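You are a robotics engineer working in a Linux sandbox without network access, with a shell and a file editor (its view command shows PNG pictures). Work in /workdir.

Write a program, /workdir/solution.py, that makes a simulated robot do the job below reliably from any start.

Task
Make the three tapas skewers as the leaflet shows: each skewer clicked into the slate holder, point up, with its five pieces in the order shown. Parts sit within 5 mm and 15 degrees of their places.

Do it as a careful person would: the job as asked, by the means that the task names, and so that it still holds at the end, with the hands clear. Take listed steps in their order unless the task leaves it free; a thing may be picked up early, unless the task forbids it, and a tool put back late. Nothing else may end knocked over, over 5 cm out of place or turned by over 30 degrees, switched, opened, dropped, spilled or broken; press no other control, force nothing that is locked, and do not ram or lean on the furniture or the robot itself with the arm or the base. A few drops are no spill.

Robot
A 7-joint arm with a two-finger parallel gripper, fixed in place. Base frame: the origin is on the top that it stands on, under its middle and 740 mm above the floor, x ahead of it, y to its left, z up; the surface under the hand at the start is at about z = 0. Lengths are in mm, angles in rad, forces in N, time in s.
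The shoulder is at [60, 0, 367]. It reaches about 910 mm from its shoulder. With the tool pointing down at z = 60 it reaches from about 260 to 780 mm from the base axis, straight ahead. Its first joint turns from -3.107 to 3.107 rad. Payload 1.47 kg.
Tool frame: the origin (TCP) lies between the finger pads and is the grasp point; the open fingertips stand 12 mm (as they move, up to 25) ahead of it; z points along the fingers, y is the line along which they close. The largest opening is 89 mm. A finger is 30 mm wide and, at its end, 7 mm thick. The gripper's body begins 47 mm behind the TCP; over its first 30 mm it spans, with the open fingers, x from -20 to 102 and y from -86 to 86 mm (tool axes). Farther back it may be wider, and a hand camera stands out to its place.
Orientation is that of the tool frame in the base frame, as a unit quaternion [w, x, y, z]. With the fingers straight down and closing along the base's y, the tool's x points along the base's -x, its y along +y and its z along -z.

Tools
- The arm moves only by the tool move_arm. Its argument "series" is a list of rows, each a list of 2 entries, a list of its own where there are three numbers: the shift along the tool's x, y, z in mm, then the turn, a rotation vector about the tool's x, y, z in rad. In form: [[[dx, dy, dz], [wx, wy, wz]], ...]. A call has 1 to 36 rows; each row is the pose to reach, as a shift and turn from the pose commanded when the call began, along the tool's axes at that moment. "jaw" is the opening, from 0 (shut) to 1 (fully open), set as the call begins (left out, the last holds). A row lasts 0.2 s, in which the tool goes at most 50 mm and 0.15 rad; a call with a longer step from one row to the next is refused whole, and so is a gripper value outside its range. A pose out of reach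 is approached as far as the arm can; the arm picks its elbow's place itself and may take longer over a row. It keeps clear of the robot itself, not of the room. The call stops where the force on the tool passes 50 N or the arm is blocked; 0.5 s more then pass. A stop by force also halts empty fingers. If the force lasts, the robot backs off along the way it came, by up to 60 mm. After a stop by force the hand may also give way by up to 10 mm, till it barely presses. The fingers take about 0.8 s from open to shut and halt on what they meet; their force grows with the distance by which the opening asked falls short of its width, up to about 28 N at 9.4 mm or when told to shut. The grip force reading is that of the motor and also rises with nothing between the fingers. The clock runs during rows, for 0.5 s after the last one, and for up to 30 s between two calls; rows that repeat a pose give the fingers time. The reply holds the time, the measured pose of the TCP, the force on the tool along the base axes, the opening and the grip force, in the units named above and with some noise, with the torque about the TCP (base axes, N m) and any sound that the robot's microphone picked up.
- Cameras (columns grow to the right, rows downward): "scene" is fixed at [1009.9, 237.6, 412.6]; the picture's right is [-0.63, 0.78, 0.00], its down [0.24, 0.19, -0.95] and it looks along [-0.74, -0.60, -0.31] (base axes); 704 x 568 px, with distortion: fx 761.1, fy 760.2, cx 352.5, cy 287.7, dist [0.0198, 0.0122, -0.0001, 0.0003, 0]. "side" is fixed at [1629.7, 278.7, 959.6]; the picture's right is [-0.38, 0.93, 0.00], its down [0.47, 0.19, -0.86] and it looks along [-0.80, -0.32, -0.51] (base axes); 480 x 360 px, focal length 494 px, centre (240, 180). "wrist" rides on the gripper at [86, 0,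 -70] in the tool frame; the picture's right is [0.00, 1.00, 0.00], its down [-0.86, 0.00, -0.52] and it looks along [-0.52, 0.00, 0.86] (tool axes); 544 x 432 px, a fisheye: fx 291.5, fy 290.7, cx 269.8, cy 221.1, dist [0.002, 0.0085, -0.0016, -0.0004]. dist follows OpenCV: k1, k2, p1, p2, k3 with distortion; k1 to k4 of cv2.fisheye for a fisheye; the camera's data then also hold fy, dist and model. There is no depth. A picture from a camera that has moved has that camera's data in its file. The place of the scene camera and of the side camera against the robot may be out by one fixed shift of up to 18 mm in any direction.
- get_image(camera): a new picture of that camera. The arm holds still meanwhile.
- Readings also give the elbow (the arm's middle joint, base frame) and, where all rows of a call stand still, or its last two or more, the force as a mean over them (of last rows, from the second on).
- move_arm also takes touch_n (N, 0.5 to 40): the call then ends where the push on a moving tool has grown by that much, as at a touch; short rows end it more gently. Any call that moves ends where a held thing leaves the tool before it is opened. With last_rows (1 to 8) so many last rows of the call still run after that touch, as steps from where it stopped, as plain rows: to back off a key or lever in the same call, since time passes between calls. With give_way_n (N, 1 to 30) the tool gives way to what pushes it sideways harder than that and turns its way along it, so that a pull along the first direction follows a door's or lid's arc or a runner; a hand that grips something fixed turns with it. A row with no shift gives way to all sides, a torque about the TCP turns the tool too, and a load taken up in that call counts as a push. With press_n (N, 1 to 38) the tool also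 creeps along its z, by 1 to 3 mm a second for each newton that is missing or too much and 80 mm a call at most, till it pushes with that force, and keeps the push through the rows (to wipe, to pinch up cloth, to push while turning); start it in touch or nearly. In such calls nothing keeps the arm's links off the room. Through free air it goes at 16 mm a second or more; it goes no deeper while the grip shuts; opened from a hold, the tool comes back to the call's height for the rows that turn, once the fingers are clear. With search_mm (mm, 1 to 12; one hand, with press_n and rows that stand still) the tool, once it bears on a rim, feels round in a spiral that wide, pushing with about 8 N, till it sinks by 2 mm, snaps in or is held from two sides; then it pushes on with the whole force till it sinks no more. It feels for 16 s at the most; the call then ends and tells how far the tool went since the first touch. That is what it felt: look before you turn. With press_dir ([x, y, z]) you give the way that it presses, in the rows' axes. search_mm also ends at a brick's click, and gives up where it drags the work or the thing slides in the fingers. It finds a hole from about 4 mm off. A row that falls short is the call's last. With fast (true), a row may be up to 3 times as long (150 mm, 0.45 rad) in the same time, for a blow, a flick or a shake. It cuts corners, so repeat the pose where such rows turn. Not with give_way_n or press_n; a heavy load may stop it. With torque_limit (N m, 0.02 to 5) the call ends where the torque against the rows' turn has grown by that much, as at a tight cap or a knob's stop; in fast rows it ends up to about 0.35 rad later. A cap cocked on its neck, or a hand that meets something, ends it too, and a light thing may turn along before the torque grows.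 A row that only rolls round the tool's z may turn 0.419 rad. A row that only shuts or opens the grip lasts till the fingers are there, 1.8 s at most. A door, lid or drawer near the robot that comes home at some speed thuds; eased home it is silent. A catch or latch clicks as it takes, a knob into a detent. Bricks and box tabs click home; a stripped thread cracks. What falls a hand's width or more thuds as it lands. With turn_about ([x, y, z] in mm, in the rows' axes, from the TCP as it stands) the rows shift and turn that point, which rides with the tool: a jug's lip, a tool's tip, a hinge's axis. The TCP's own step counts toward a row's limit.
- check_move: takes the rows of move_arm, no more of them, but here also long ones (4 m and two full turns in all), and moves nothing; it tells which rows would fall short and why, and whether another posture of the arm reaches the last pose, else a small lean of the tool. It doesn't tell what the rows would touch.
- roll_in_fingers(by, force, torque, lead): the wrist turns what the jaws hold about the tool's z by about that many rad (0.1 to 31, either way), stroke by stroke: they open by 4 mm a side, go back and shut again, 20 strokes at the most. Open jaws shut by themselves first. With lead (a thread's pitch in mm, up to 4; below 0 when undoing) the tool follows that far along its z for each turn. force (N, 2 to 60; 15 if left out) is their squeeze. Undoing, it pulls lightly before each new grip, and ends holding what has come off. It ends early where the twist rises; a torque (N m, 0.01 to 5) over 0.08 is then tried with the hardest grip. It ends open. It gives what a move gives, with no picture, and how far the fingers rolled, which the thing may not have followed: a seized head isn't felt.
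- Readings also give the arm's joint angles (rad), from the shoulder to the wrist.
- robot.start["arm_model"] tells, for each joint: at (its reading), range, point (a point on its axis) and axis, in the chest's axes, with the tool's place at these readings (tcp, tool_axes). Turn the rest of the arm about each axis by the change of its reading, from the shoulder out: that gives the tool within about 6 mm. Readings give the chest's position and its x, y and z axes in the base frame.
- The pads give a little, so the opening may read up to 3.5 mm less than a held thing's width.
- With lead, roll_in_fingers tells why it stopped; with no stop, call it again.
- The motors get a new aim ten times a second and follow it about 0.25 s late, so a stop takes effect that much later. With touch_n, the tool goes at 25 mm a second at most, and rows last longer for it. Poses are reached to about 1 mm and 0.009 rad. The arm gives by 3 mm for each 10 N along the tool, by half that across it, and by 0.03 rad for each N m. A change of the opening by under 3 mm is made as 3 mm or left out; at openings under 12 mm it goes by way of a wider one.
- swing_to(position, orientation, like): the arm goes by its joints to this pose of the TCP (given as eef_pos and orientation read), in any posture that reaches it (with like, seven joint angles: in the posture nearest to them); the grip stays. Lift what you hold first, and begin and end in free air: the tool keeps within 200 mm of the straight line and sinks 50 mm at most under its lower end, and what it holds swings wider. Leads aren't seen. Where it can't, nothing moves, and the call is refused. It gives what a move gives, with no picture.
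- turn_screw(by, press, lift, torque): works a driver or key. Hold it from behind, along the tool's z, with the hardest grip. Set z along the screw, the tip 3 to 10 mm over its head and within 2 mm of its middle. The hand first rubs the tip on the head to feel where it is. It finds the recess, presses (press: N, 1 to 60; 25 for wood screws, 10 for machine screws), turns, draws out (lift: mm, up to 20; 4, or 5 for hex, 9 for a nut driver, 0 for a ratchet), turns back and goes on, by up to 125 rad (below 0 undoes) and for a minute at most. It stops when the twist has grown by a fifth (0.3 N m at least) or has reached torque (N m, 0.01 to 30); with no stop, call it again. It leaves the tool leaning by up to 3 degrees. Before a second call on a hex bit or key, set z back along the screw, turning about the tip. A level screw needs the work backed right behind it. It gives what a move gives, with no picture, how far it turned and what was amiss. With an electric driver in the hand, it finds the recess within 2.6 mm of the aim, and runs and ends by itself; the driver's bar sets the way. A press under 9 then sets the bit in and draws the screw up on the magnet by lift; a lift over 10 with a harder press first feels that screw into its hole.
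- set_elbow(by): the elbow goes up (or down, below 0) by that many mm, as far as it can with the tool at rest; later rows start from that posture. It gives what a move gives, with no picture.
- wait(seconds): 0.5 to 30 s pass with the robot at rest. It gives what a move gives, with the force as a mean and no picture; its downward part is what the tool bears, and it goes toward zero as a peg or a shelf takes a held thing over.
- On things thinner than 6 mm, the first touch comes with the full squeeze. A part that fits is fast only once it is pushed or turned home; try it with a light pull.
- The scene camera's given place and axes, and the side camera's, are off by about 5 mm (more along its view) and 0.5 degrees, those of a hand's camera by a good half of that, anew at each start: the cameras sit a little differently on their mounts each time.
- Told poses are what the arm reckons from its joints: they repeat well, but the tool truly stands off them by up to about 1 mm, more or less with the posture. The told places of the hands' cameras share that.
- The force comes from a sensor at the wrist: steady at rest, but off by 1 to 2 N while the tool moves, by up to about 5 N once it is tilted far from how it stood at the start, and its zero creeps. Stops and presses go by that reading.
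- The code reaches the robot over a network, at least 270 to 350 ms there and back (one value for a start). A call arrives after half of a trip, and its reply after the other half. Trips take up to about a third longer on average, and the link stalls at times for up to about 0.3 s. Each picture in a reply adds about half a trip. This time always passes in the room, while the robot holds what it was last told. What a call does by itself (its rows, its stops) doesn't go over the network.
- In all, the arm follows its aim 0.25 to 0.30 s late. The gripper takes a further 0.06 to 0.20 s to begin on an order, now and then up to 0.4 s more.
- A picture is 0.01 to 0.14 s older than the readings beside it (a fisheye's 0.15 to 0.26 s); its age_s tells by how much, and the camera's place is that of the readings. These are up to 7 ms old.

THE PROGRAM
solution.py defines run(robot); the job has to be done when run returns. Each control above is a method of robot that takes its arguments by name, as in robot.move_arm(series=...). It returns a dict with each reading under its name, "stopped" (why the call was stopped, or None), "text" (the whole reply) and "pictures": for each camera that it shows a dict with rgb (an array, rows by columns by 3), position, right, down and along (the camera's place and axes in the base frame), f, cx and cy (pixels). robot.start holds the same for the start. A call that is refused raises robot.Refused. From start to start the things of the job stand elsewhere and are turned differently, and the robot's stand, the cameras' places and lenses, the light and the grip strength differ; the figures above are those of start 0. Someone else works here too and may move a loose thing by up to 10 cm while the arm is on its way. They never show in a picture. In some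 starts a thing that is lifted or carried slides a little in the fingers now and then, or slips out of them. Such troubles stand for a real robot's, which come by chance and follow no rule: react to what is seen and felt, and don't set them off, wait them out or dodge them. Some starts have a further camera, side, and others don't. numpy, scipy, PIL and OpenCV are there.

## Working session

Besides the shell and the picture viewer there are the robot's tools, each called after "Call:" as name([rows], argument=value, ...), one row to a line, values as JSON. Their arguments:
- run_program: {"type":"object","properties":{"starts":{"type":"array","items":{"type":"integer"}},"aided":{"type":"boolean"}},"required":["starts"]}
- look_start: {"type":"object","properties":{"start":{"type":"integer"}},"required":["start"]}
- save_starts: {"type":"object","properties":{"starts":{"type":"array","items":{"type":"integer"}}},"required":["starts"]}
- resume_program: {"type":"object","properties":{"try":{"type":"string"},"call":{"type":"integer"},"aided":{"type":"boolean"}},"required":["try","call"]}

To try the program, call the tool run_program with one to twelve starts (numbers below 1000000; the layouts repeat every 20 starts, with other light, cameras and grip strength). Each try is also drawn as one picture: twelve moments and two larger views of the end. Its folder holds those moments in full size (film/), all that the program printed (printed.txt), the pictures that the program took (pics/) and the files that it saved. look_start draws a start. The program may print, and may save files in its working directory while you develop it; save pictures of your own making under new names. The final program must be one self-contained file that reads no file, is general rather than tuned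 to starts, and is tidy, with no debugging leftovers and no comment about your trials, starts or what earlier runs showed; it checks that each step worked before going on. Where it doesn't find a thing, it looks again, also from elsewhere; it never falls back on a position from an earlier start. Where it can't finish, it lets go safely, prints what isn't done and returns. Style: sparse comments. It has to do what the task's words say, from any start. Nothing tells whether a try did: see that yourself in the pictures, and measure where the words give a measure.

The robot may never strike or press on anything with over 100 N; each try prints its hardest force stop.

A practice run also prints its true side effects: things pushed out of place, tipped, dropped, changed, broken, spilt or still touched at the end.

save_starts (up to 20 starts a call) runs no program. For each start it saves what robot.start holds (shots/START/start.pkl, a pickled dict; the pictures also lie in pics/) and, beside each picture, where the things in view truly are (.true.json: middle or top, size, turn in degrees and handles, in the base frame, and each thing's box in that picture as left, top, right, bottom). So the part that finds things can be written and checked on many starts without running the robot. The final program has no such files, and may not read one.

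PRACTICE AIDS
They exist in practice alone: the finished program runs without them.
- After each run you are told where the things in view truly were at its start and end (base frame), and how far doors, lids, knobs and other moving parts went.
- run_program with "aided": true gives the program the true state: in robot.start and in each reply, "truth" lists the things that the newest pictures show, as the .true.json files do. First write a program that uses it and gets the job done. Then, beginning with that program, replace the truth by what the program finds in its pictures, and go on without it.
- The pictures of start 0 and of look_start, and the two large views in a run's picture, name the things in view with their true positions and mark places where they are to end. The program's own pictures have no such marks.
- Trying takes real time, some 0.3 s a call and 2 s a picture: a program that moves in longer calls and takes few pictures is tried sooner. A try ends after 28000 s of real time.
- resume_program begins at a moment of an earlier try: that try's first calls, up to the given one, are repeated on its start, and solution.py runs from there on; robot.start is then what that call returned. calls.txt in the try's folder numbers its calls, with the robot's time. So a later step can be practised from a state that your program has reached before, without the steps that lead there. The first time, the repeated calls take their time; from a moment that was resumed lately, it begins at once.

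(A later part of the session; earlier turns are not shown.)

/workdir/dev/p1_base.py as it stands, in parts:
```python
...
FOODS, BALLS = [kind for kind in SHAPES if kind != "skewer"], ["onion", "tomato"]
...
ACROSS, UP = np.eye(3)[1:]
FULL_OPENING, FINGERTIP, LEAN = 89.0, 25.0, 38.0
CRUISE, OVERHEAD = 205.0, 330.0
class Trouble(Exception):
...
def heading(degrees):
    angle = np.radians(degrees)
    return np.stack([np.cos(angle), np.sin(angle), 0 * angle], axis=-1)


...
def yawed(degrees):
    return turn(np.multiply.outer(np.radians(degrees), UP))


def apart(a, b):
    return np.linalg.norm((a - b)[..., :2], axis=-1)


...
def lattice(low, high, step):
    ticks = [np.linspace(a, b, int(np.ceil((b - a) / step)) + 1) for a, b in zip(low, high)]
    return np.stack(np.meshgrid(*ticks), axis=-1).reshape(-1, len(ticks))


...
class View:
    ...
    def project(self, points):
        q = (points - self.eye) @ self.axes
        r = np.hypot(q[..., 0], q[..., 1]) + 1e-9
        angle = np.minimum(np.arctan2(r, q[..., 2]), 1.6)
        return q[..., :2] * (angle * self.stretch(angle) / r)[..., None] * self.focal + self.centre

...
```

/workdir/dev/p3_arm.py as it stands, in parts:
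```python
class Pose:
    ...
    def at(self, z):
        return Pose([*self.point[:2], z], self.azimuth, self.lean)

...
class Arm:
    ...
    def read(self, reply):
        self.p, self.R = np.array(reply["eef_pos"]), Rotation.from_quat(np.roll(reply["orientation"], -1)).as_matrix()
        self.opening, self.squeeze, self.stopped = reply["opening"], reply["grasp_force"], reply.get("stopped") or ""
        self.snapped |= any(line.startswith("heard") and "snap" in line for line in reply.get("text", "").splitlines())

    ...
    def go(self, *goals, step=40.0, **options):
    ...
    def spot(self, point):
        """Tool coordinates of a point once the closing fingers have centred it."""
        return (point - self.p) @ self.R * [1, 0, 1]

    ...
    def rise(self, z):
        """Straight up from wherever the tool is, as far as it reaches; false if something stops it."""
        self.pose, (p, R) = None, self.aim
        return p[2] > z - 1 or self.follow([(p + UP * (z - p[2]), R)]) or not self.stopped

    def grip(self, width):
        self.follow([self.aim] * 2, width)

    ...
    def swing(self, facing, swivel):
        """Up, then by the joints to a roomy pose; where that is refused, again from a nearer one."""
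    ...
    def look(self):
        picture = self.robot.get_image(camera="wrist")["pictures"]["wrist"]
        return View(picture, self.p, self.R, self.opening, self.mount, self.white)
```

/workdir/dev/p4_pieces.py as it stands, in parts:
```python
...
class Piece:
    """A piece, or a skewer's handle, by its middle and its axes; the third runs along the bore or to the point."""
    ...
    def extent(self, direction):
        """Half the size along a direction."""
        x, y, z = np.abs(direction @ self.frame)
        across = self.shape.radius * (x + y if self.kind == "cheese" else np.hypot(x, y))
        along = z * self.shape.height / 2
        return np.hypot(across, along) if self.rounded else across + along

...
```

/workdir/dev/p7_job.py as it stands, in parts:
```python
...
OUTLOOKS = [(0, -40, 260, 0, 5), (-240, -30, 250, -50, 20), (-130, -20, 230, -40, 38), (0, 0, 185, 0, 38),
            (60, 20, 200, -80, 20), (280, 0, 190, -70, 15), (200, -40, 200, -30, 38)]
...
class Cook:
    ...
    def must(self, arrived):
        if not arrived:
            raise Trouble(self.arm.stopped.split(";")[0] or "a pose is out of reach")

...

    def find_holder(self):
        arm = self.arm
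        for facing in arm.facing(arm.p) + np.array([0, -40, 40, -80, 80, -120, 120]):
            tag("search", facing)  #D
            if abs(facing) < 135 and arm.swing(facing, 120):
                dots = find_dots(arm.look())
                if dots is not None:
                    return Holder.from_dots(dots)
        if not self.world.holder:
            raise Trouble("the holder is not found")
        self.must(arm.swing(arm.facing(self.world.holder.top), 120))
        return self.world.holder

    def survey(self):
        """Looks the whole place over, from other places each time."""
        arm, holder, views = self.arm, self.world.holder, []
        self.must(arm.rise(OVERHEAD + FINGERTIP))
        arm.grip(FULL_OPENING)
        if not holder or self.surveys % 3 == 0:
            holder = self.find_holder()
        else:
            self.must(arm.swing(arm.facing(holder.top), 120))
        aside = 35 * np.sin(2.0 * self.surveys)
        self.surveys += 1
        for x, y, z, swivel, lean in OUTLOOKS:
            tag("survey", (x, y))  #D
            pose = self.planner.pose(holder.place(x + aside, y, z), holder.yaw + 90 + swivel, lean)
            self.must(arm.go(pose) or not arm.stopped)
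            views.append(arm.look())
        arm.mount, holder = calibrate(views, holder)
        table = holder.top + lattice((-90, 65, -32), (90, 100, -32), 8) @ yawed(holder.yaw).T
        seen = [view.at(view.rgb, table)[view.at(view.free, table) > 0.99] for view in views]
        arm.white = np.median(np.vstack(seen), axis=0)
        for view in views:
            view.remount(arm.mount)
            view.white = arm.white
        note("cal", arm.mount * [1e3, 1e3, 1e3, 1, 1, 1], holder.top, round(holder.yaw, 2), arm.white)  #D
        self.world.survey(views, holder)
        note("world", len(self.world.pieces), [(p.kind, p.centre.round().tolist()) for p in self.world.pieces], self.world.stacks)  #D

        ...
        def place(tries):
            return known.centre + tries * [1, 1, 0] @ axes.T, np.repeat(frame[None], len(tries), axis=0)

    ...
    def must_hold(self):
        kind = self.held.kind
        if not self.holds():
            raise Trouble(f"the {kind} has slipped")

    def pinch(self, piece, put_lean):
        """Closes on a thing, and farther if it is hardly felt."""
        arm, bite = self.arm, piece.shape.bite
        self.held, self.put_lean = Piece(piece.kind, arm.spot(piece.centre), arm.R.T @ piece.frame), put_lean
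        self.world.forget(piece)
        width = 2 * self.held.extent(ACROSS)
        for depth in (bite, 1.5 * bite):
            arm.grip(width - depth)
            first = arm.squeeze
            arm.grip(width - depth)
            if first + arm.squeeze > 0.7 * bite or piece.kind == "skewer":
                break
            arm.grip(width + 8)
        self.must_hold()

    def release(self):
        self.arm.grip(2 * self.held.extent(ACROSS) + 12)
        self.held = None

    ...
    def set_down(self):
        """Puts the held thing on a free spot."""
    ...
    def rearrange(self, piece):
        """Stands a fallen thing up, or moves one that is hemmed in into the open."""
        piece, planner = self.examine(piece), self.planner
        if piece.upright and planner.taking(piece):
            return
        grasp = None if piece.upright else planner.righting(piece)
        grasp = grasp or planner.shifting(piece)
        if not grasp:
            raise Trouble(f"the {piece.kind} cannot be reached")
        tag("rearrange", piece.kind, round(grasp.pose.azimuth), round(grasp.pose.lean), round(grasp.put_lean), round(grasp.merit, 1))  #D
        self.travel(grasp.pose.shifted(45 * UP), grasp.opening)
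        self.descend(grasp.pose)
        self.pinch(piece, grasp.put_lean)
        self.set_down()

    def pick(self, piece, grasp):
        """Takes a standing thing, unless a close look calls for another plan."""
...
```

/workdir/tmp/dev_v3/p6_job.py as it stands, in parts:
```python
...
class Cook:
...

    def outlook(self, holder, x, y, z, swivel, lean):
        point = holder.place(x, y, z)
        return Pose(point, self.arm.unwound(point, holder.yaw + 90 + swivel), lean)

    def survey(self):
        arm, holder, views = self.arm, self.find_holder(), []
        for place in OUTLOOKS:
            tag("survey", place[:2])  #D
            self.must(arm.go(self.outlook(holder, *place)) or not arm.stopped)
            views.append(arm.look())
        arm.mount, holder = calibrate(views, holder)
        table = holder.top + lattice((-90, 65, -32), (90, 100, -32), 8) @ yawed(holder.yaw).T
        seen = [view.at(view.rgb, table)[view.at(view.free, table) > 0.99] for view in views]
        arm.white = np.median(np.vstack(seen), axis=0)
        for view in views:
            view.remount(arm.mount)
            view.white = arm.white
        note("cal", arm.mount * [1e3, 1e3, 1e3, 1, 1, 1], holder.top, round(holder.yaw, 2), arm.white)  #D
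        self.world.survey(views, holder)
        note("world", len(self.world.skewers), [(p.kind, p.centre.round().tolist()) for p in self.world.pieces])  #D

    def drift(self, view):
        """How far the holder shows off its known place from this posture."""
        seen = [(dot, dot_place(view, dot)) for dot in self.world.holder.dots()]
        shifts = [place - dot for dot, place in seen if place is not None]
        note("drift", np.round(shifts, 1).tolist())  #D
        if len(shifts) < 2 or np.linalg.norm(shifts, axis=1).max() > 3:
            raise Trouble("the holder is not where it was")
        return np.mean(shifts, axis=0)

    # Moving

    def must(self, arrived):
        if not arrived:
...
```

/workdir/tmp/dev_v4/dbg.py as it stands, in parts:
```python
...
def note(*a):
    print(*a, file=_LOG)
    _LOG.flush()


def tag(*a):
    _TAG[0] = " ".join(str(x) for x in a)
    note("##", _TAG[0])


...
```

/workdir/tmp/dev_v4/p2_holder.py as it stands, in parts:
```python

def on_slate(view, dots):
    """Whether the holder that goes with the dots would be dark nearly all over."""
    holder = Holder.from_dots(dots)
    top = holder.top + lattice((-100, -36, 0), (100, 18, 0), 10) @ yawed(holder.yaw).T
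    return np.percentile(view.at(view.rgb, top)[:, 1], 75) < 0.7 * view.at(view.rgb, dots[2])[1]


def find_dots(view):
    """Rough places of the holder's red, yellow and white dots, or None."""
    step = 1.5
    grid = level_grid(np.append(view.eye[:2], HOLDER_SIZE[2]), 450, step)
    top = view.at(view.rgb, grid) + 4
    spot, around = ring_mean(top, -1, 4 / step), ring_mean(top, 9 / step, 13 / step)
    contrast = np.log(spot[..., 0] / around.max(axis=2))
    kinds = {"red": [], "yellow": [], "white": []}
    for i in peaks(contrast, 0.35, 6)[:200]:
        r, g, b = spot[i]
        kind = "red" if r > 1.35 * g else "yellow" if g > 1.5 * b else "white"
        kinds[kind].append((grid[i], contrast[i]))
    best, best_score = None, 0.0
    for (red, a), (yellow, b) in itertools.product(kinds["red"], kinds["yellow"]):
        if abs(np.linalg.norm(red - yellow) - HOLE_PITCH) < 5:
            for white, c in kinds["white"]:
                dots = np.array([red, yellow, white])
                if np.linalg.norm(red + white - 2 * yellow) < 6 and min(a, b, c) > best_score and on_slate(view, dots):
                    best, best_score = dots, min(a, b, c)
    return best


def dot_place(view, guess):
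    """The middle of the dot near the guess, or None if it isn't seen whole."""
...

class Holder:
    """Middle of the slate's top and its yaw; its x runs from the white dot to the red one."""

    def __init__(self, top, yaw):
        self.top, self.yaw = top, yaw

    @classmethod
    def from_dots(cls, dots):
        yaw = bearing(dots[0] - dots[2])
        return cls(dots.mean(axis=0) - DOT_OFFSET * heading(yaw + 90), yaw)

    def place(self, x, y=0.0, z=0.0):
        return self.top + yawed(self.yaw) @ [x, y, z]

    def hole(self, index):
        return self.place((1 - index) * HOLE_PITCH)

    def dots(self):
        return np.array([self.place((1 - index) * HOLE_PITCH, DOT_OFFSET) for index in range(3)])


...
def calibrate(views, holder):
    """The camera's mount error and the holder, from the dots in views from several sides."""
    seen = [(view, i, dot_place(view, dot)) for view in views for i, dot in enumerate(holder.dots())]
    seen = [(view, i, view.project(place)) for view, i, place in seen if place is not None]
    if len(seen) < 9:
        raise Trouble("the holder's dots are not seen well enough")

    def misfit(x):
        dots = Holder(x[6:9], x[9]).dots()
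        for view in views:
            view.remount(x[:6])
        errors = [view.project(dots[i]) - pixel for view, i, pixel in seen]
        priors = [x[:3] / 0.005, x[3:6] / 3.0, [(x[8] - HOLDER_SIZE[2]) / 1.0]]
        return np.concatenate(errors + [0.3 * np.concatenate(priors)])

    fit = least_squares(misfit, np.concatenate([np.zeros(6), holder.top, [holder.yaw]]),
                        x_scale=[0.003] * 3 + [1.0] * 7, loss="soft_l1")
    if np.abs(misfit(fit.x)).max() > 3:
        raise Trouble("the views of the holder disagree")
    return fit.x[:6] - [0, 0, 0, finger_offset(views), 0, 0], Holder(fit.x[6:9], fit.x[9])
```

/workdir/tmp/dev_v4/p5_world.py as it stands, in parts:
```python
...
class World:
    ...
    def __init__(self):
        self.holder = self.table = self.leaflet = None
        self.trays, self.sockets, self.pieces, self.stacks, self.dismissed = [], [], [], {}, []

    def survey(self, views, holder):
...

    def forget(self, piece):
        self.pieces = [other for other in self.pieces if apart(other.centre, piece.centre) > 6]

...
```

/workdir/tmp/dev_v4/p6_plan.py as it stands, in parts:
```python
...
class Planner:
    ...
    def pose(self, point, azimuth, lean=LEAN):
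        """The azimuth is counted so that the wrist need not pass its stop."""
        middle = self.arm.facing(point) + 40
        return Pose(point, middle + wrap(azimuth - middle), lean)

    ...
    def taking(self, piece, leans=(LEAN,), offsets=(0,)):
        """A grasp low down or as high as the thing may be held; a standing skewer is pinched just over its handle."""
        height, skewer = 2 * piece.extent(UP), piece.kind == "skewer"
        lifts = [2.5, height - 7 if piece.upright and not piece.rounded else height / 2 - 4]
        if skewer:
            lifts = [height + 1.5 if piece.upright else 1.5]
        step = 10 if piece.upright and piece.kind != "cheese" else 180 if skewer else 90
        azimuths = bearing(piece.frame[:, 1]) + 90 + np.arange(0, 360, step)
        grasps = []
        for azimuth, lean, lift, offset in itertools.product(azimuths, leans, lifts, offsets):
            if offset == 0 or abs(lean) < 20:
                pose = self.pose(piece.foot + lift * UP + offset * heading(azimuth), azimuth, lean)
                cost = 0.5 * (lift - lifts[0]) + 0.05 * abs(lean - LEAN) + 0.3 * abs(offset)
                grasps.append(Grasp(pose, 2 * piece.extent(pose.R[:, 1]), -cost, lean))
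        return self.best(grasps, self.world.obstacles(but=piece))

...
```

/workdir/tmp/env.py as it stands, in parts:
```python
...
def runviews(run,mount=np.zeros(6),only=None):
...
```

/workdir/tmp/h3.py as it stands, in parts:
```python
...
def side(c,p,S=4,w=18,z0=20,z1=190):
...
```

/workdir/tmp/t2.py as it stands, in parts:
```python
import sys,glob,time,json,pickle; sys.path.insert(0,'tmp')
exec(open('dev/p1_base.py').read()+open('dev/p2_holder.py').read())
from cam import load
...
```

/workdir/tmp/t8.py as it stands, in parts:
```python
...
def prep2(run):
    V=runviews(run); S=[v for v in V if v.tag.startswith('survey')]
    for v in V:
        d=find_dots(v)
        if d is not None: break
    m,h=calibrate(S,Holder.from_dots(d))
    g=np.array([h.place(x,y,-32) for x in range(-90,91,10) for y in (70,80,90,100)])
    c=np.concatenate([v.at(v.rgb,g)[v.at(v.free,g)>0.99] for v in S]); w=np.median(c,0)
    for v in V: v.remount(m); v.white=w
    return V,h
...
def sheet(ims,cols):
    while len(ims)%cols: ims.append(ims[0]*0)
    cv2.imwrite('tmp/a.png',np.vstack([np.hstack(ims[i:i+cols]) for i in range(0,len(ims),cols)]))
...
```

Call:
run_program(starts=[36,31,37], aided=true)

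```text
start 36: the program ran to its end; ended at 622 s after 380 calls; force stops 0; side effects: bd chorizo0 broken; bd chorizo1 broken; picture: runs/032_start36/film.png
truly, at the start (base frame, mm): slate skewer holder middle [225.0, -330.0, 16.0], turned 180.0 degrees; gherkin chunk middle [252.0, -442.0, 8.0], turned -96.0 degrees; pearl onion middle [421.0, -222.0, 14.0], turned 180.0 degrees; cherry tomato middle [21.0, -377.0, 16.0], turned -66.0 degrees; black olive middle [423.0, -285.0, 15.0], turned 180.0 degrees; green olive middle [425.0, -350.0, 17.0], turned 180.0 degrees; chorizo slice middle [27.0, -295.0, 10.0], turned 180.0 degrees; cheese cube middle [21.0, -230.0, 12.0], turned 180.0 degrees; green olive middle [495.0, -350.0, 17.0], turned -163.0 degrees; cheese cube middle [-47.0, -230.0, 12.0], turned -163.0 degrees; cherry tomato middle [-40.0, -430.0, 16.0], turned -163.0 degrees; chorizo slice middle [-41.0, -295.0, 10.0], turned -163.0 degrees; pearl onion middle [489.0, -222.0, 14.0], turned -163.0 degrees; gherkin chunk middle [-39.0, -365.0, 12.0], turned -163.0 degrees; green olive middle [559.0, -350.0, 17.0], turned -146.0 degrees; black olive middle [497.0, -285.0, 15.0], turned -163.0 degrees
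truly, at the end (base frame, mm): slate skewer holder middle [225.0, -330.0, 16.0], turned 180.0 degrees; gherkin chunk middle [252.0, -442.0, 8.0], turned -96.0 degrees; pearl onion middle [421.0, -222.0, 14.0], turned 180.0 degrees; cherry tomato middle [21.0, -377.0, 16.0], turned -66.0 degrees; black olive middle [423.0, -285.0, 15.0], turned 180.0 degrees; green olive middle [425.0, -350.0, 17.0], turned 180.0 degrees; chorizo slice middle [28.0, -295.0, 10.0], turned -172.0 degrees; cheese cube middle [21.0, -230.0, 12.0], turned 180.0 degrees; green olive middle [495.0, -350.0, 17.0], turned -163.0 degrees; cheese cube middle [-47.0, -230.0, 12.0], turned -163.0 degrees; cherry tomato middle [-40.0, -430.0, 16.0], turned -163.0 degrees; chorizo slice middle [-40.0, -295.0, 10.0], turned -168.0 degrees; pearl onion middle [489.0, -222.0, 14.0], turned -163.0 degrees; gherkin chunk middle [-39.0, -365.0, 12.0], turned -163.0 degrees; green olive middle [559.0, -350.0, 17.0], turned -146.0 degrees; black olive middle [497.0, -285.0, 15.0], turned -163.0 degrees

start 31: the program ran to its end; ended at 296 s after 192 calls; force stops 0; side effects: none; picture: runs/032_start31/film.png
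truly, at the start (base frame, mm): slate skewer holder middle [225.0, -280.0, 16.0], turned -180.0 degrees; gherkin chunk middle [61.0, -343.0, 12.0], turned -44.0 degrees; pearl onion middle [421.0, -172.0, 14.0], turned -180.0 degrees; cherry tomato middle [149.0, -395.0, 12.0], turned -21.0 degrees; black olive middle [423.0, -235.0, 15.0], turned -180.0 degrees; green olive middle [209.0, -408.0, 13.0], turned 73.0 degrees; chorizo slice middle [27.0, -245.0, 10.0], turned 180.0 degrees; cheese cube middle [21.0, -180.0, 12.0], turned 180.0 degrees; green olive middle [495.0, -300.0, 17.0], turned -163.0 degrees; cheese cube middle [-47.0, -180.0, 12.0], turned -163.0 degrees; cherry tomato middle [-40.0, -380.0, 16.0], turned -163.0 degrees; chorizo slice middle [-41.0, -245.0, 10.0], turned -163.0 degrees; pearl onion middle [489.0, -172.0, 14.0], turned -163.0 degrees; gherkin chunk middle [-39.0, -315.0, 12.0], turned -163.0 degrees; green olive middle [559.0, -300.0, 17.0], turned -146.0 degrees; black olive middle [497.0, -235.0, 15.0], turned -163.0 degrees
truly, at the end (base frame, mm): slate skewer holder middle [225.0, -280.0, 16.0], turned -180.0 degrees; gherkin chunk middle [61.0, -343.0, 12.0], turned -44.0 degrees; pearl onion middle [421.0, -172.0, 14.0], turned -180.0 degrees; cherry tomato middle [149.0, -395.0, 12.0], turned -21.0 degrees; black olive middle [423.0, -235.0, 15.0], turned -180.0 degrees; green olive middle [209.0, -408.0, 13.0], turned 73.0 degrees; chorizo slice middle [14.0, -305.0, 10.0], turned -178.0 degrees; cheese cube middle [21.0, -180.0, 12.0], turned 180.0 degrees; green olive middle [495.0, -300.0, 17.0], turned -163.0 degrees; cheese cube middle [-47.0, -180.0, 12.0], turned -163.0 degrees; cherry tomato middle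 [-40.0, -380.0, 16.0], turned -163.0 degrees; chorizo slice middle [-40.0, -244.0, 10.0], turned -147.0 degrees; pearl onion middle [489.0, -172.0, 14.0], turned -163.0 degrees; gherkin chunk middle [-39.0, -315.0, 12.0], turned -163.0 degrees; green olive middle [559.0, -300.0, 17.0], turned -146.0 degrees; black olive middle [497.0, -235.0, 15.0], turned -163.0 degrees

start 37: the program ran to its end; ended at 571 s after 362 calls; force stops 0; side effects: bd chorizo0 broken; bd chorizo1 broken; picture: runs/032_start37/film.png
truly, at the start (base frame, mm): slate skewer holder middle [325.0, -280.0, 16.0], turned 180.0 degrees; gherkin chunk middle [146.0, -333.0, 12.0], turned -112.0 degrees; pearl onion middle [521.0, -172.0, 14.0], turned 180.0 degrees; cherry tomato middle [256.0, -398.0, 12.0], turned -70.0 degrees; black olive middle [523.0, -235.0, 15.0], turned 180.0 degrees; green olive middle [352.0, -399.0, 13.0], turned 41.0 degrees; chorizo slice middle [127.0, -245.0, 10.0], turned 180.0 degrees; cheese cube middle [121.0, -180.0, 12.0], turned 180.0 degrees; green olive middle [595.0, -300.0, 17.0], turned -163.0 degrees; cheese cube middle [53.0, -180.0, 12.0], turned -163.0 degrees; cherry tomato middle [60.0, -380.0, 16.0], turned -163.0 degrees; chorizo slice middle [59.0, -245.0, 10.0], turned -163.0 degrees; pearl onion middle [589.0, -172.0, 14.0], turned -163.0 degrees; gherkin chunk middle [61.0, -315.0, 12.0], turned -163.0 degrees; green olive middle [659.0, -300.0, 17.0], turned -146.0 degrees; black olive middle [597.0, -235.0, 15.0], turned -163.0 degrees
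truly, at the end (base frame, mm): slate skewer holder middle [325.0, -280.0, 16.0], turned 180.0 degrees; gherkin chunk middle [146.0, -333.0, 12.0], turned -112.0 degrees; pearl onion middle [521.0, -172.0, 14.0], turned 180.0 degrees; cherry tomato middle [256.0, -398.0, 12.0], turned -70.0 degrees; black olive middle [523.0, -235.0, 15.0], turned 180.0 degrees; green olive middle [352.0, -399.0, 13.0], turned 41.0 degrees; chorizo slice middle [129.0, -244.0, 10.0], turned 166.0 degrees; cheese cube middle [121.0, -180.0, 12.0], turned 180.0 degrees; green olive middle [595.0, -300.0, 17.0], turned -163.0 degrees; cheese cube middle [53.0, -180.0, 12.0], turned -163.0 degrees; cherry tomato middle [60.0, -380.0, 16.0], turned -163.0 degrees; chorizo slice middle [60.0, -244.0, 10.0], turned -173.0 degrees; pearl onion middle [589.0, -172.0, 14.0], turned -163.0 degrees; gherkin chunk middle [61.0, -315.0, 12.0], turned -163.0 degrees; green olive middle [659.0, -300.0, 17.0], turned -146.0 degrees; black olive middle [597.0, -235.0, 15.0], turned -163.0 degrees
```

```bash
cd /workdir && grep -h "^EXP\|^T " runs/032_*/log.txt
```

```text
T the chorizo is gone from its place
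EXP long 26.8 2.3! 1.0 1.1 1.3! 1.0 1.3 1.3 1.5 1.2 1.2 1.0 0.9 1.1 1.4 0.9
EXP short 26.8 1.3 1.4 1.7! 0.0! 1.2 1.3 0.9 1.2 1.6 1.3 1.2! 1.1 1.4 1.1 0.8
EXP mid 26.8 1.6 1.6 1.2 1.4 0.4 2.0 1.0 1.9 1.0 0.7! 1.1 1.0 0.6 1.2 1.1
T the holder's dots are not seen well enough
EXP long 23.2 1.7 0.9 0.8 0.8 0.7 0.5 0.5 1.1 0.4 1.4! 1.0 0.8! 1.6! 0.7 1.5
EXP short 23.2 0.7 1.0 0.9 1.2 0.5! 0.1! 2.0 1.2! 0.9 0.6! 0.1! 2.2 0.8! 0.9 0.8
EXP mid 23.2 1.2 0.6 1.1 0.1 0.7! 0.8! 0.1! 1.2! 2.1 1.1! 1.1! 0.7! 1.1! 1.6 1.3
EXP long 25.6 1.9 0.7 1.1 0.8 0.9 0.8 1.2 1.5 1.1 1.1 1.5 1.1 0.8! 0.6 1.0
EXP short 25.6 0.0! 1.6 0.8 1.4 1.0 0.8 1.0 0.8 0.8 0.5 1.0 1.2 1.3 1.4 1.1
EXP mid 25.6 0.4 0.6 1.1 1.4 1.0 1.0 0.7 0.6 1.2 1.3! 0.9 0.0 0.7 1.0 0.9
EXP long 25.0 0.9 1.7 1.8 1.8 1.6 1.6 1.0 1.0 1.2 0.8 1.0 1.3 0.5 1.1! 1.4!
EXP short 25.0 1.0 2.1 1.5 1.4 1.8 0.0! 1.0 0.9 1.5 0.9 0.2 1.2! 1.0 1.6 0.6!
EXP mid 25.0 0.5 2.2 1.3 1.4 1.2 1.1 2.0 1.2 1.2 1.2 0.1! 1.1 1.9 1.9 1.3
EXP long 25.0 1.2 0.4 1.6 0.9 0.9 1.2 1.1 1.0 1.0 0.6 1.0 0.9 1.6! 0.8 1.2!
EXP short 25.0 1.4 0.5! 1.6! 0.1 0.2 1.0! 1.1! 1.1 0.8 1.3 1.3 0.8 2.5 1.0 1.0
EXP mid 25.0 0.8 0.9 0.7! 0.7 0.6! 1.2 0.8 0.6 1.5 1.1 1.1 0.4 1.1 0.8! 2.4
```

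```bash
cd /workdir && python - <<'E'
p='dev/p7_job.py'; s=open(p).read()
a=s.index("    def pinch(self"); b=s.index("    def release(self")
s=s[:a]+'''    def pinch(self, piece, put_lean):
        """Closes on a thing. One that only gives way is let go, to be taken across its dent."""
        arm, world, felt = self.arm, self.world, []
        held = Piece(piece.kind, arm.spot(piece.centre), arm.R.T @ piece.frame)
        width, bite = 2 * held.extent(ACROSS), piece.shape.bite + 0.5 * world.dented(piece, arm.pose.azimuth)
        for _ in range(3):
            arm.grip(width - bite)
            felt.append(arm.squeeze)
        if piece.kind in FOODS and np.mean(felt[1:]) < 0.3 * piece.shape.bite:
            note("DENT", felt)  #D
            world.dents.append((piece.centre, arm.pose.azimuth))
            return arm.grip(width + 8)
        self.held, self.put_lean = held, put_lean
        world.forget(piece)
        self.must_hold()

'''+s[b:]
s=s.replace('''        self.pinch(piece, grasp.put_lean)
        self.set_down()
''','''        self.pinch(piece, grasp.put_lean)
        if self.held:
            self.set_down()
''')
open(p,'w').write(s)
p='dev/p5_world.py'; s=open(p).read()
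s=s.replace('''        self.trays, self.sockets, self.pieces, self.stacks, self.dismissed = [], [], [], {}, []
''','''        self.trays, self.sockets, self.pieces, self.stacks = [], [], [], {}
        self.dismissed, self.dents = [], []
''')
s=s.replace('''    def forget(self, piece):''','''    def dented(self, piece, azimuth):
        """How often it has given way to a pinch from about this side."""
        return sum(np.cos(np.radians(azimuth - side)) ** 2 for place, side in self.dents if apart(piece.centre, place) < 8)

    def forget(self, piece):''')
open(p,'w').write(s)
p='dev/p6_plan.py'; s=open(p).read()
s=s.replace('''                cost = 0.5 * (lift - lifts[0]) + 0.05 * abs(lean - LEAN) + 0.3 * abs(offset)
''','''                cost = 0.5 * (lift - lifts[0]) + 0.05 * abs(lean - LEAN) + 0.3 * abs(offset)
                cost += 25 * self.world.dented(piece, azimuth)
''')
open(p,'w').write(s)
E
tmp/lg.sh 029_start36 1 28 150 | grep -v " pic "; cat > tmp/t14.py <<'E'
exec(open('tmp/t8.py').read().rsplit("\nif __name__",1)[0])
V=runviews(sys.argv[1]); v=V[0]; d=find_dots(v); print(d)
h=Holder.from_dots(d)
ims=[]
for v in V[:8]:
    im=np.clip(v.rgb[:,:,::-1],0,255).astype(np.uint8).copy()
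    r=[dot_place(v,x) for x in h.dots()]; print(v.tag,[None if x is None else x.round(1).tolist() for x in r])
    for x in h.dots(): cv2.circle(im,v.project(x).astype(int),8,(0,255,255),1)
    ims.append(cv2.resize(im,None,fx=0.7,fy=0.7))
sheet(ims,4)
E
python tmp/t14.py 029_start36
```

```text
1 1  t 1.0 p [462.0, 16.9, 355.0] F [0.6, 0.3, 0.1] o 88.8 0.0  
2 2 {'jaw': 1.0} t 2.3 p [462.2, 16.9, 354.7] F [0.5, 0.3, 0.1] o 88.8 0.1  
## search 2.4072856683475963
3 swing 0  t 5.2 p [480.7, 16.7, 356.7] F [0.2, -0.4, 0.2] o 88.8 0.0  
## survey (0, -40)
5 13  t 9.4 p [214.2, -376.1, 318.3] F [0.6, -0.1, 0.4] o 88.8 0.1  
## survey (-240, -30)
7 9  t 12.7 p [-27.2, -366.8, 310.3] F [1.0, -0.7, 1.2] o 88.8 0.0  
## survey (-130, -20)
9 4  t 15.3 p [81.6, -359.3, 290.7] F [1.1, -1.8, 1.6] o 88.8 0.1  
## survey (0, 0)
11 7  t 18.2 p [215.1, -341.2, 245.8] F [0.4, -2.2, 0.4] o 88.8 0.1  
## survey (60, 20)
13 13  t 22.4 p [272.4, -316.6, 261.0] F [0.6, -0.5, 1.2] o 88.8 0.1  
## survey (280, 0)
15 7  t 25.5 p [493.1, -335.9, 249.5] F [0.4, -0.7, 0.9] o 88.8 0.0  
## survey (200, -40)
17 8  t 28.8 p [411.4, -380.9, 260.8] F [0.8, -1.9, 1.3] o 88.8 0.0  
MISHAP the holder's dots are not seen well enough
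19 3  t 30.9 p [411.5, -380.8, 354.2] F [0.3, -1.2, 1.2] o 88.8 0.1  
[[ 286.6 -305.9   32. ]
 [ 214.6 -305.9   32. ]
 [ 142.6 -305.9   32. ]]
search 2.4072856683475963 [[286.2, -306.3, 32.0], [214.5, -306.2, 32.0], [142.7, -306.5, 32.0]]
survey (0, -40) [None, None, None]
survey (-240, -30) [None, None, None]
survey (-130, -20) [None, None, None]
survey (0, 0) [None, [222.9, -298.7, 32.0], [151.4, -298.7, 32.0]]
survey (60, 20) [None, None, None]
survey (280, 0) [None, None, None]
survey (200, -40) [None, None, None]
```

View /workdir/tmp/a.png

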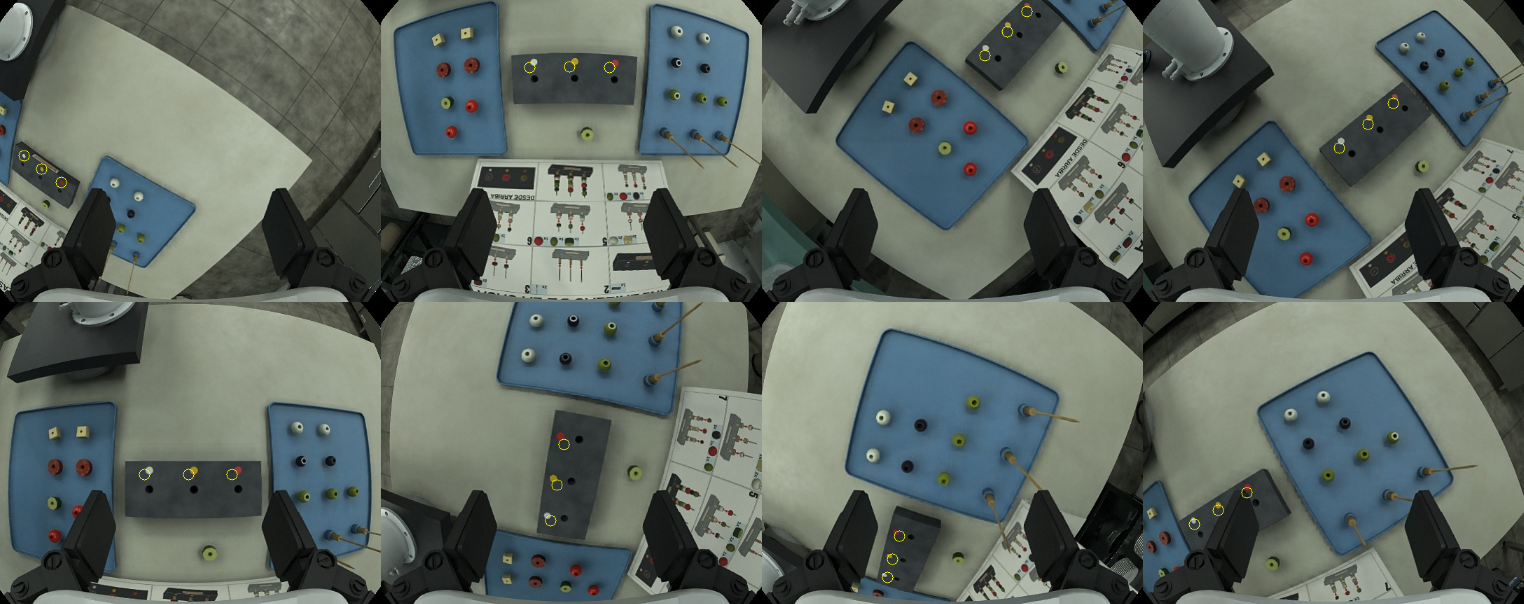

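```bash
cd /workdir && python - <<'E'
p='dev/p7_job.py'; s=open(p).read()
a=s.index("    def find_holder(self"); b=s.index("        arm.mount, holder = calibrate")
s=s[:a]+'''    def outlook(self, holder, x, y, z, swivel, lean):
        pose = self.planner.pose(holder.place(x, y, z), holder.yaw + 90 + swivel, lean)
        self.must(self.arm.go(pose) or not self.arm.stopped)
        return self.arm.look()

    def find_holder(self):
        """Looks round till the dots show, and then makes sure of them from above."""
        arm = self.arm
        for facing in arm.facing(arm.p) + np.array([0, -40, 40, -80, 80, -120, 120]):
            tag("search", facing)  #D
            if abs(facing) < 135 and arm.swing(facing, 120) and (holder := spot_holder(arm.look())):
                if holder := spot_holder(self.outlook(holder, *OUTLOOKS[0])):
                    return holder
        if not self.world.holder:
            raise Trouble("the holder is not found")
        self.must(arm.swing(arm.facing(self.world.holder.top), 120))
        return self.world.holder

    def survey(self):
        """Looks the whole place over, from other places each time."""
        arm, holder, views = self.arm, self.world.holder, []
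        self.must(arm.rise(OVERHEAD + FINGERTIP))
        arm.grip(FULL_OPENING)
        if not holder or self.surveys % 3 == 0:
            holder = self.find_holder()
        else:
            self.must(arm.swing(arm.facing(holder.top), 120))
        aside = 35 * np.sin(2.0 * self.surveys)
        self.surveys += 1
        for x, *rest in OUTLOOKS:
            tag("survey", (x, rest[0]))  #D
            views.append(self.outlook(holder, x + aside, *rest))
'''+s[b:]
open(p,'w').write(s)
p='dev/p2_holder.py'; s=open(p).read()
s=s.replace('''def on_slate(view, dots):
    """Whether the holder that goes with the dots would be dark nearly all over."""
    holder = Holder.from_dots(dots)
    top = holder.top + lattice((-100, -36, 0), (100, 18, 0), 10) @ yawed(holder.yaw).T
    return np.percentile(view.at(view.rgb, top)[:, 1], 75) < 0.7 * view.at(view.rgb, dots[2])[1]


def find_dots(view):
    """Rough places of the holder's red, yellow and white dots, or None."""
''','''def is_slate(view, holder):
    """Whether the supposed holder is dark nearly all over."""
    top = holder.top + lattice((-100, -36, 0), (100, 18, 0), 10) @ yawed(holder.yaw).T
    return np.percentile(view.at(view.rgb, top)[:, 1], 75) < 0.7 * view.at(view.rgb, holder.dots()[2])[1]


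def spot_holder(view):
    """The holder, roughly, by its red, yellow and white dots; or None."""
''')
s=s.replace('''                dots = np.array([red, yellow, white])
                if np.linalg.norm(red + white - 2 * yellow) < 6 and min(a, b, c) > best_score and on_slate(view, dots):
                    best, best_score = dots, min(a, b, c)
''','''                if np.linalg.norm(red + white - 2 * yellow) < 6 and min(a, b, c) > best_score:
                    holder = Holder.from_dots(np.array([red, yellow, white]))
                    if is_slate(view, holder):
                        best, best_score = holder, min(a, b, c)
''')
s=s.replace("view.at(view.rgb, holder.dots()[2])[1]","view.at(view.rgb, holder.dots())[2, 1]")
open(p,'w').write(s)
E
grep -n "find_dots" tmp/t3.py tmp/t8.py tmp/t9.py dev/p*.py; sed -i 's/d=find_dots(v)/d=spot_holder(v)/; s/calibrate(S,Holder.from_dots(d))/calibrate(S,spot_holder(S[0]))/' tmp/t8.py; cat > tmp/t15.py <<'E'
exec(open('tmp/t8.py').read().rsplit("\nif __name__",1)[0])
for run in sys.argv[1:]:
    V=runviews(run); out=[]
    for v in V:
        if v.tag.startswith('search') or v.tag=='survey (0, -40)':
            h=spot_holder(v); t=[t for t in v.truth if 'holder' in t['name']]
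            out.append((v.tag[:3], None if h is None else (round(float(apart(h.top,np.array(t[0]['centre'],float))),1) if t else 'false')))
    print(run,out)
E
python tmp/t15.py $(cd runs; ls -d 029_* 028_* 027_* 025_start3 024_*)
```

```text
tmp/t3.py:6:        d=find_dots(v)
tmp/t8.py:5:        d=find_dots(v)
024_start5 [('sea', None), ('sea', None), ('sea', 2.9), ('sur', 2.9), ('sur', 2.9)]
024_start6 [('sea', 2.0), ('sur', 2.7)]
025_start3 [('sea', 1.4), ('sur', 0.4), ('sur', 0.7), ('sur', 0.9)]
027_start4 [('sea', 6.1), ('sur', 5.4), ('sur', 6.3), ('sur', 5.9), ('sea', 5.6), ('sur', 5.4), ('sur', 5.7)]
027_start9 [('sea', 0.6), ('sur', 0.8), ('sur', 1.5), ('sur', 1.0)]
028_start11 [('sea', 4.8), ('sur', 3.5), ('sur', 3.7), ('sur', 3.8), ('sea', 4.4), ('sur', 4.0)]
028_start12 [('sea', 3.8), ('sur', 4.9), ('sur', 4.0), ('sur', 4.5)]
029_start31 [('sea', 4.3), ('sur', 2.8), ('sur', 2.7), ('sur', 2.6)]
029_start33 [('sea', None), ('sea', None), ('sea', 2.3), ('sur', 2.9)]
029_start34 [('sea', 0.9), ('sur', 2.9), ('sur', 2.4)]
029_start35 [('sea', 3.4), ('sur', 5.7)]
029_start36 [('sea', 12.0), ('sur', 5.1), ('sea', 5.2), ('sur', 5.3), ('sur', 4.3), ('sea', 4.7), ('sur', 5.1)]
029_start37 [('sea', 4.3), ('sur', 1.1), ('sur', 0.4), ('sur', 0.6)]
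```

```bash
cd /workdir && python - <<'E'
p='dev/p2_holder.py'; s=open(p).read()
s=s.replace('''class Holder:''','''def dot_near(view, guess):
    places = (dot_place(view, guess + shift) for shift in [0, *8 * heading(np.arange(0, 360, 60))])
    return next((place for place in places if place is not None), None)


class Holder:''')
s=s.replace("seen = [(view, i, dot_place(view, dot)) for view in views","seen = [(view, i, dot_near(view, dot)) for view in views")
open(p,'w').write(s)
E
cat > tmp/t16.py <<'E'
exec(open('tmp/t8.py').read().rsplit("\nif __name__",1)[0])
np.set_printoptions(precision=1,suppress=True)
for run in sys.argv[1:]:
    V=[v for v in runviews(run) if v.tag.startswith('survey')]
    for k in range(0,len(V),7):
        S=V[k:k+7]; h=spot_holder(S[0])
        n=[sum(f(v,d) is not None for v in S for d in h.dots()) for f in (dot_place,dot_near)]
        try: m,h=calibrate(S,h); print(run,n,m*[1e3,1e3,1e3,1,1,1],h.top)
        except Trouble as t: print(run,n,t)
E
python tmp/t16.py 029_start36 029_start35 027_start4 028_start12; ./build.sh dev
```

```text
029_start36 [21, 21] [-0.3  6.9  0.  -0.9  1.8  5.9] [ 224.7 -330.4   32.4]
029_start36 [20, 20] [-0.3  5.3 -0.  -0.9  1.8  6. ] [ 224.9 -330.6   32.6]
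029_start36 [21, 21] [-0.3  7.1 -1.4 -1.   2.1  6. ] [ 224.9 -330.7   32.7]
029_start36 [21, 21] [-0.7  6.4  0.1 -0.6  1.9  5.6] [ 224.8 -330.7   32.9]
029_start35 [20, 20] [-7.6 -1.2 -1.1 -2.2  0.6  2.7] [ 325.6 -280.3   33.1]
027_start4 [19, 20] [-4.2 -3.6 -0.5  0.7  2.7  5. ] [ 275.3 -280.3   32.2]
027_start4 [20, 20] [-4.8 -3.8 -0.8  0.8  2.4  4.9] [ 275.1 -280.    32.4]
027_start4 [20, 20] [-3.4 -3.9 -0.2  0.9  3.   4.8] [ 275.1 -280.2   32.2]
1486 solution.pyTraceback (most recent call last):
  File "/workdir/tmp/t16.py", line 7, in <module>
    n=[sum(f(v,d) is not None for v in S for d in h.dots()) for f in (dot_place,dot_near)]
       ~~~^^^^^^^^^^^^^^^^^^^^^^^^^^^^^^^^^^^^^^^^^^^^^^^^^
  File "/workdir/tmp/t16.py", line 7, in <genexpr>
    n=[sum(f(v,d) is not None for v in S for d in h.dots()) for f in (dot_place,dot_near)]
                                                  ^^^^^^
AttributeError: 'NoneType' object has no attribute 'dots'
```

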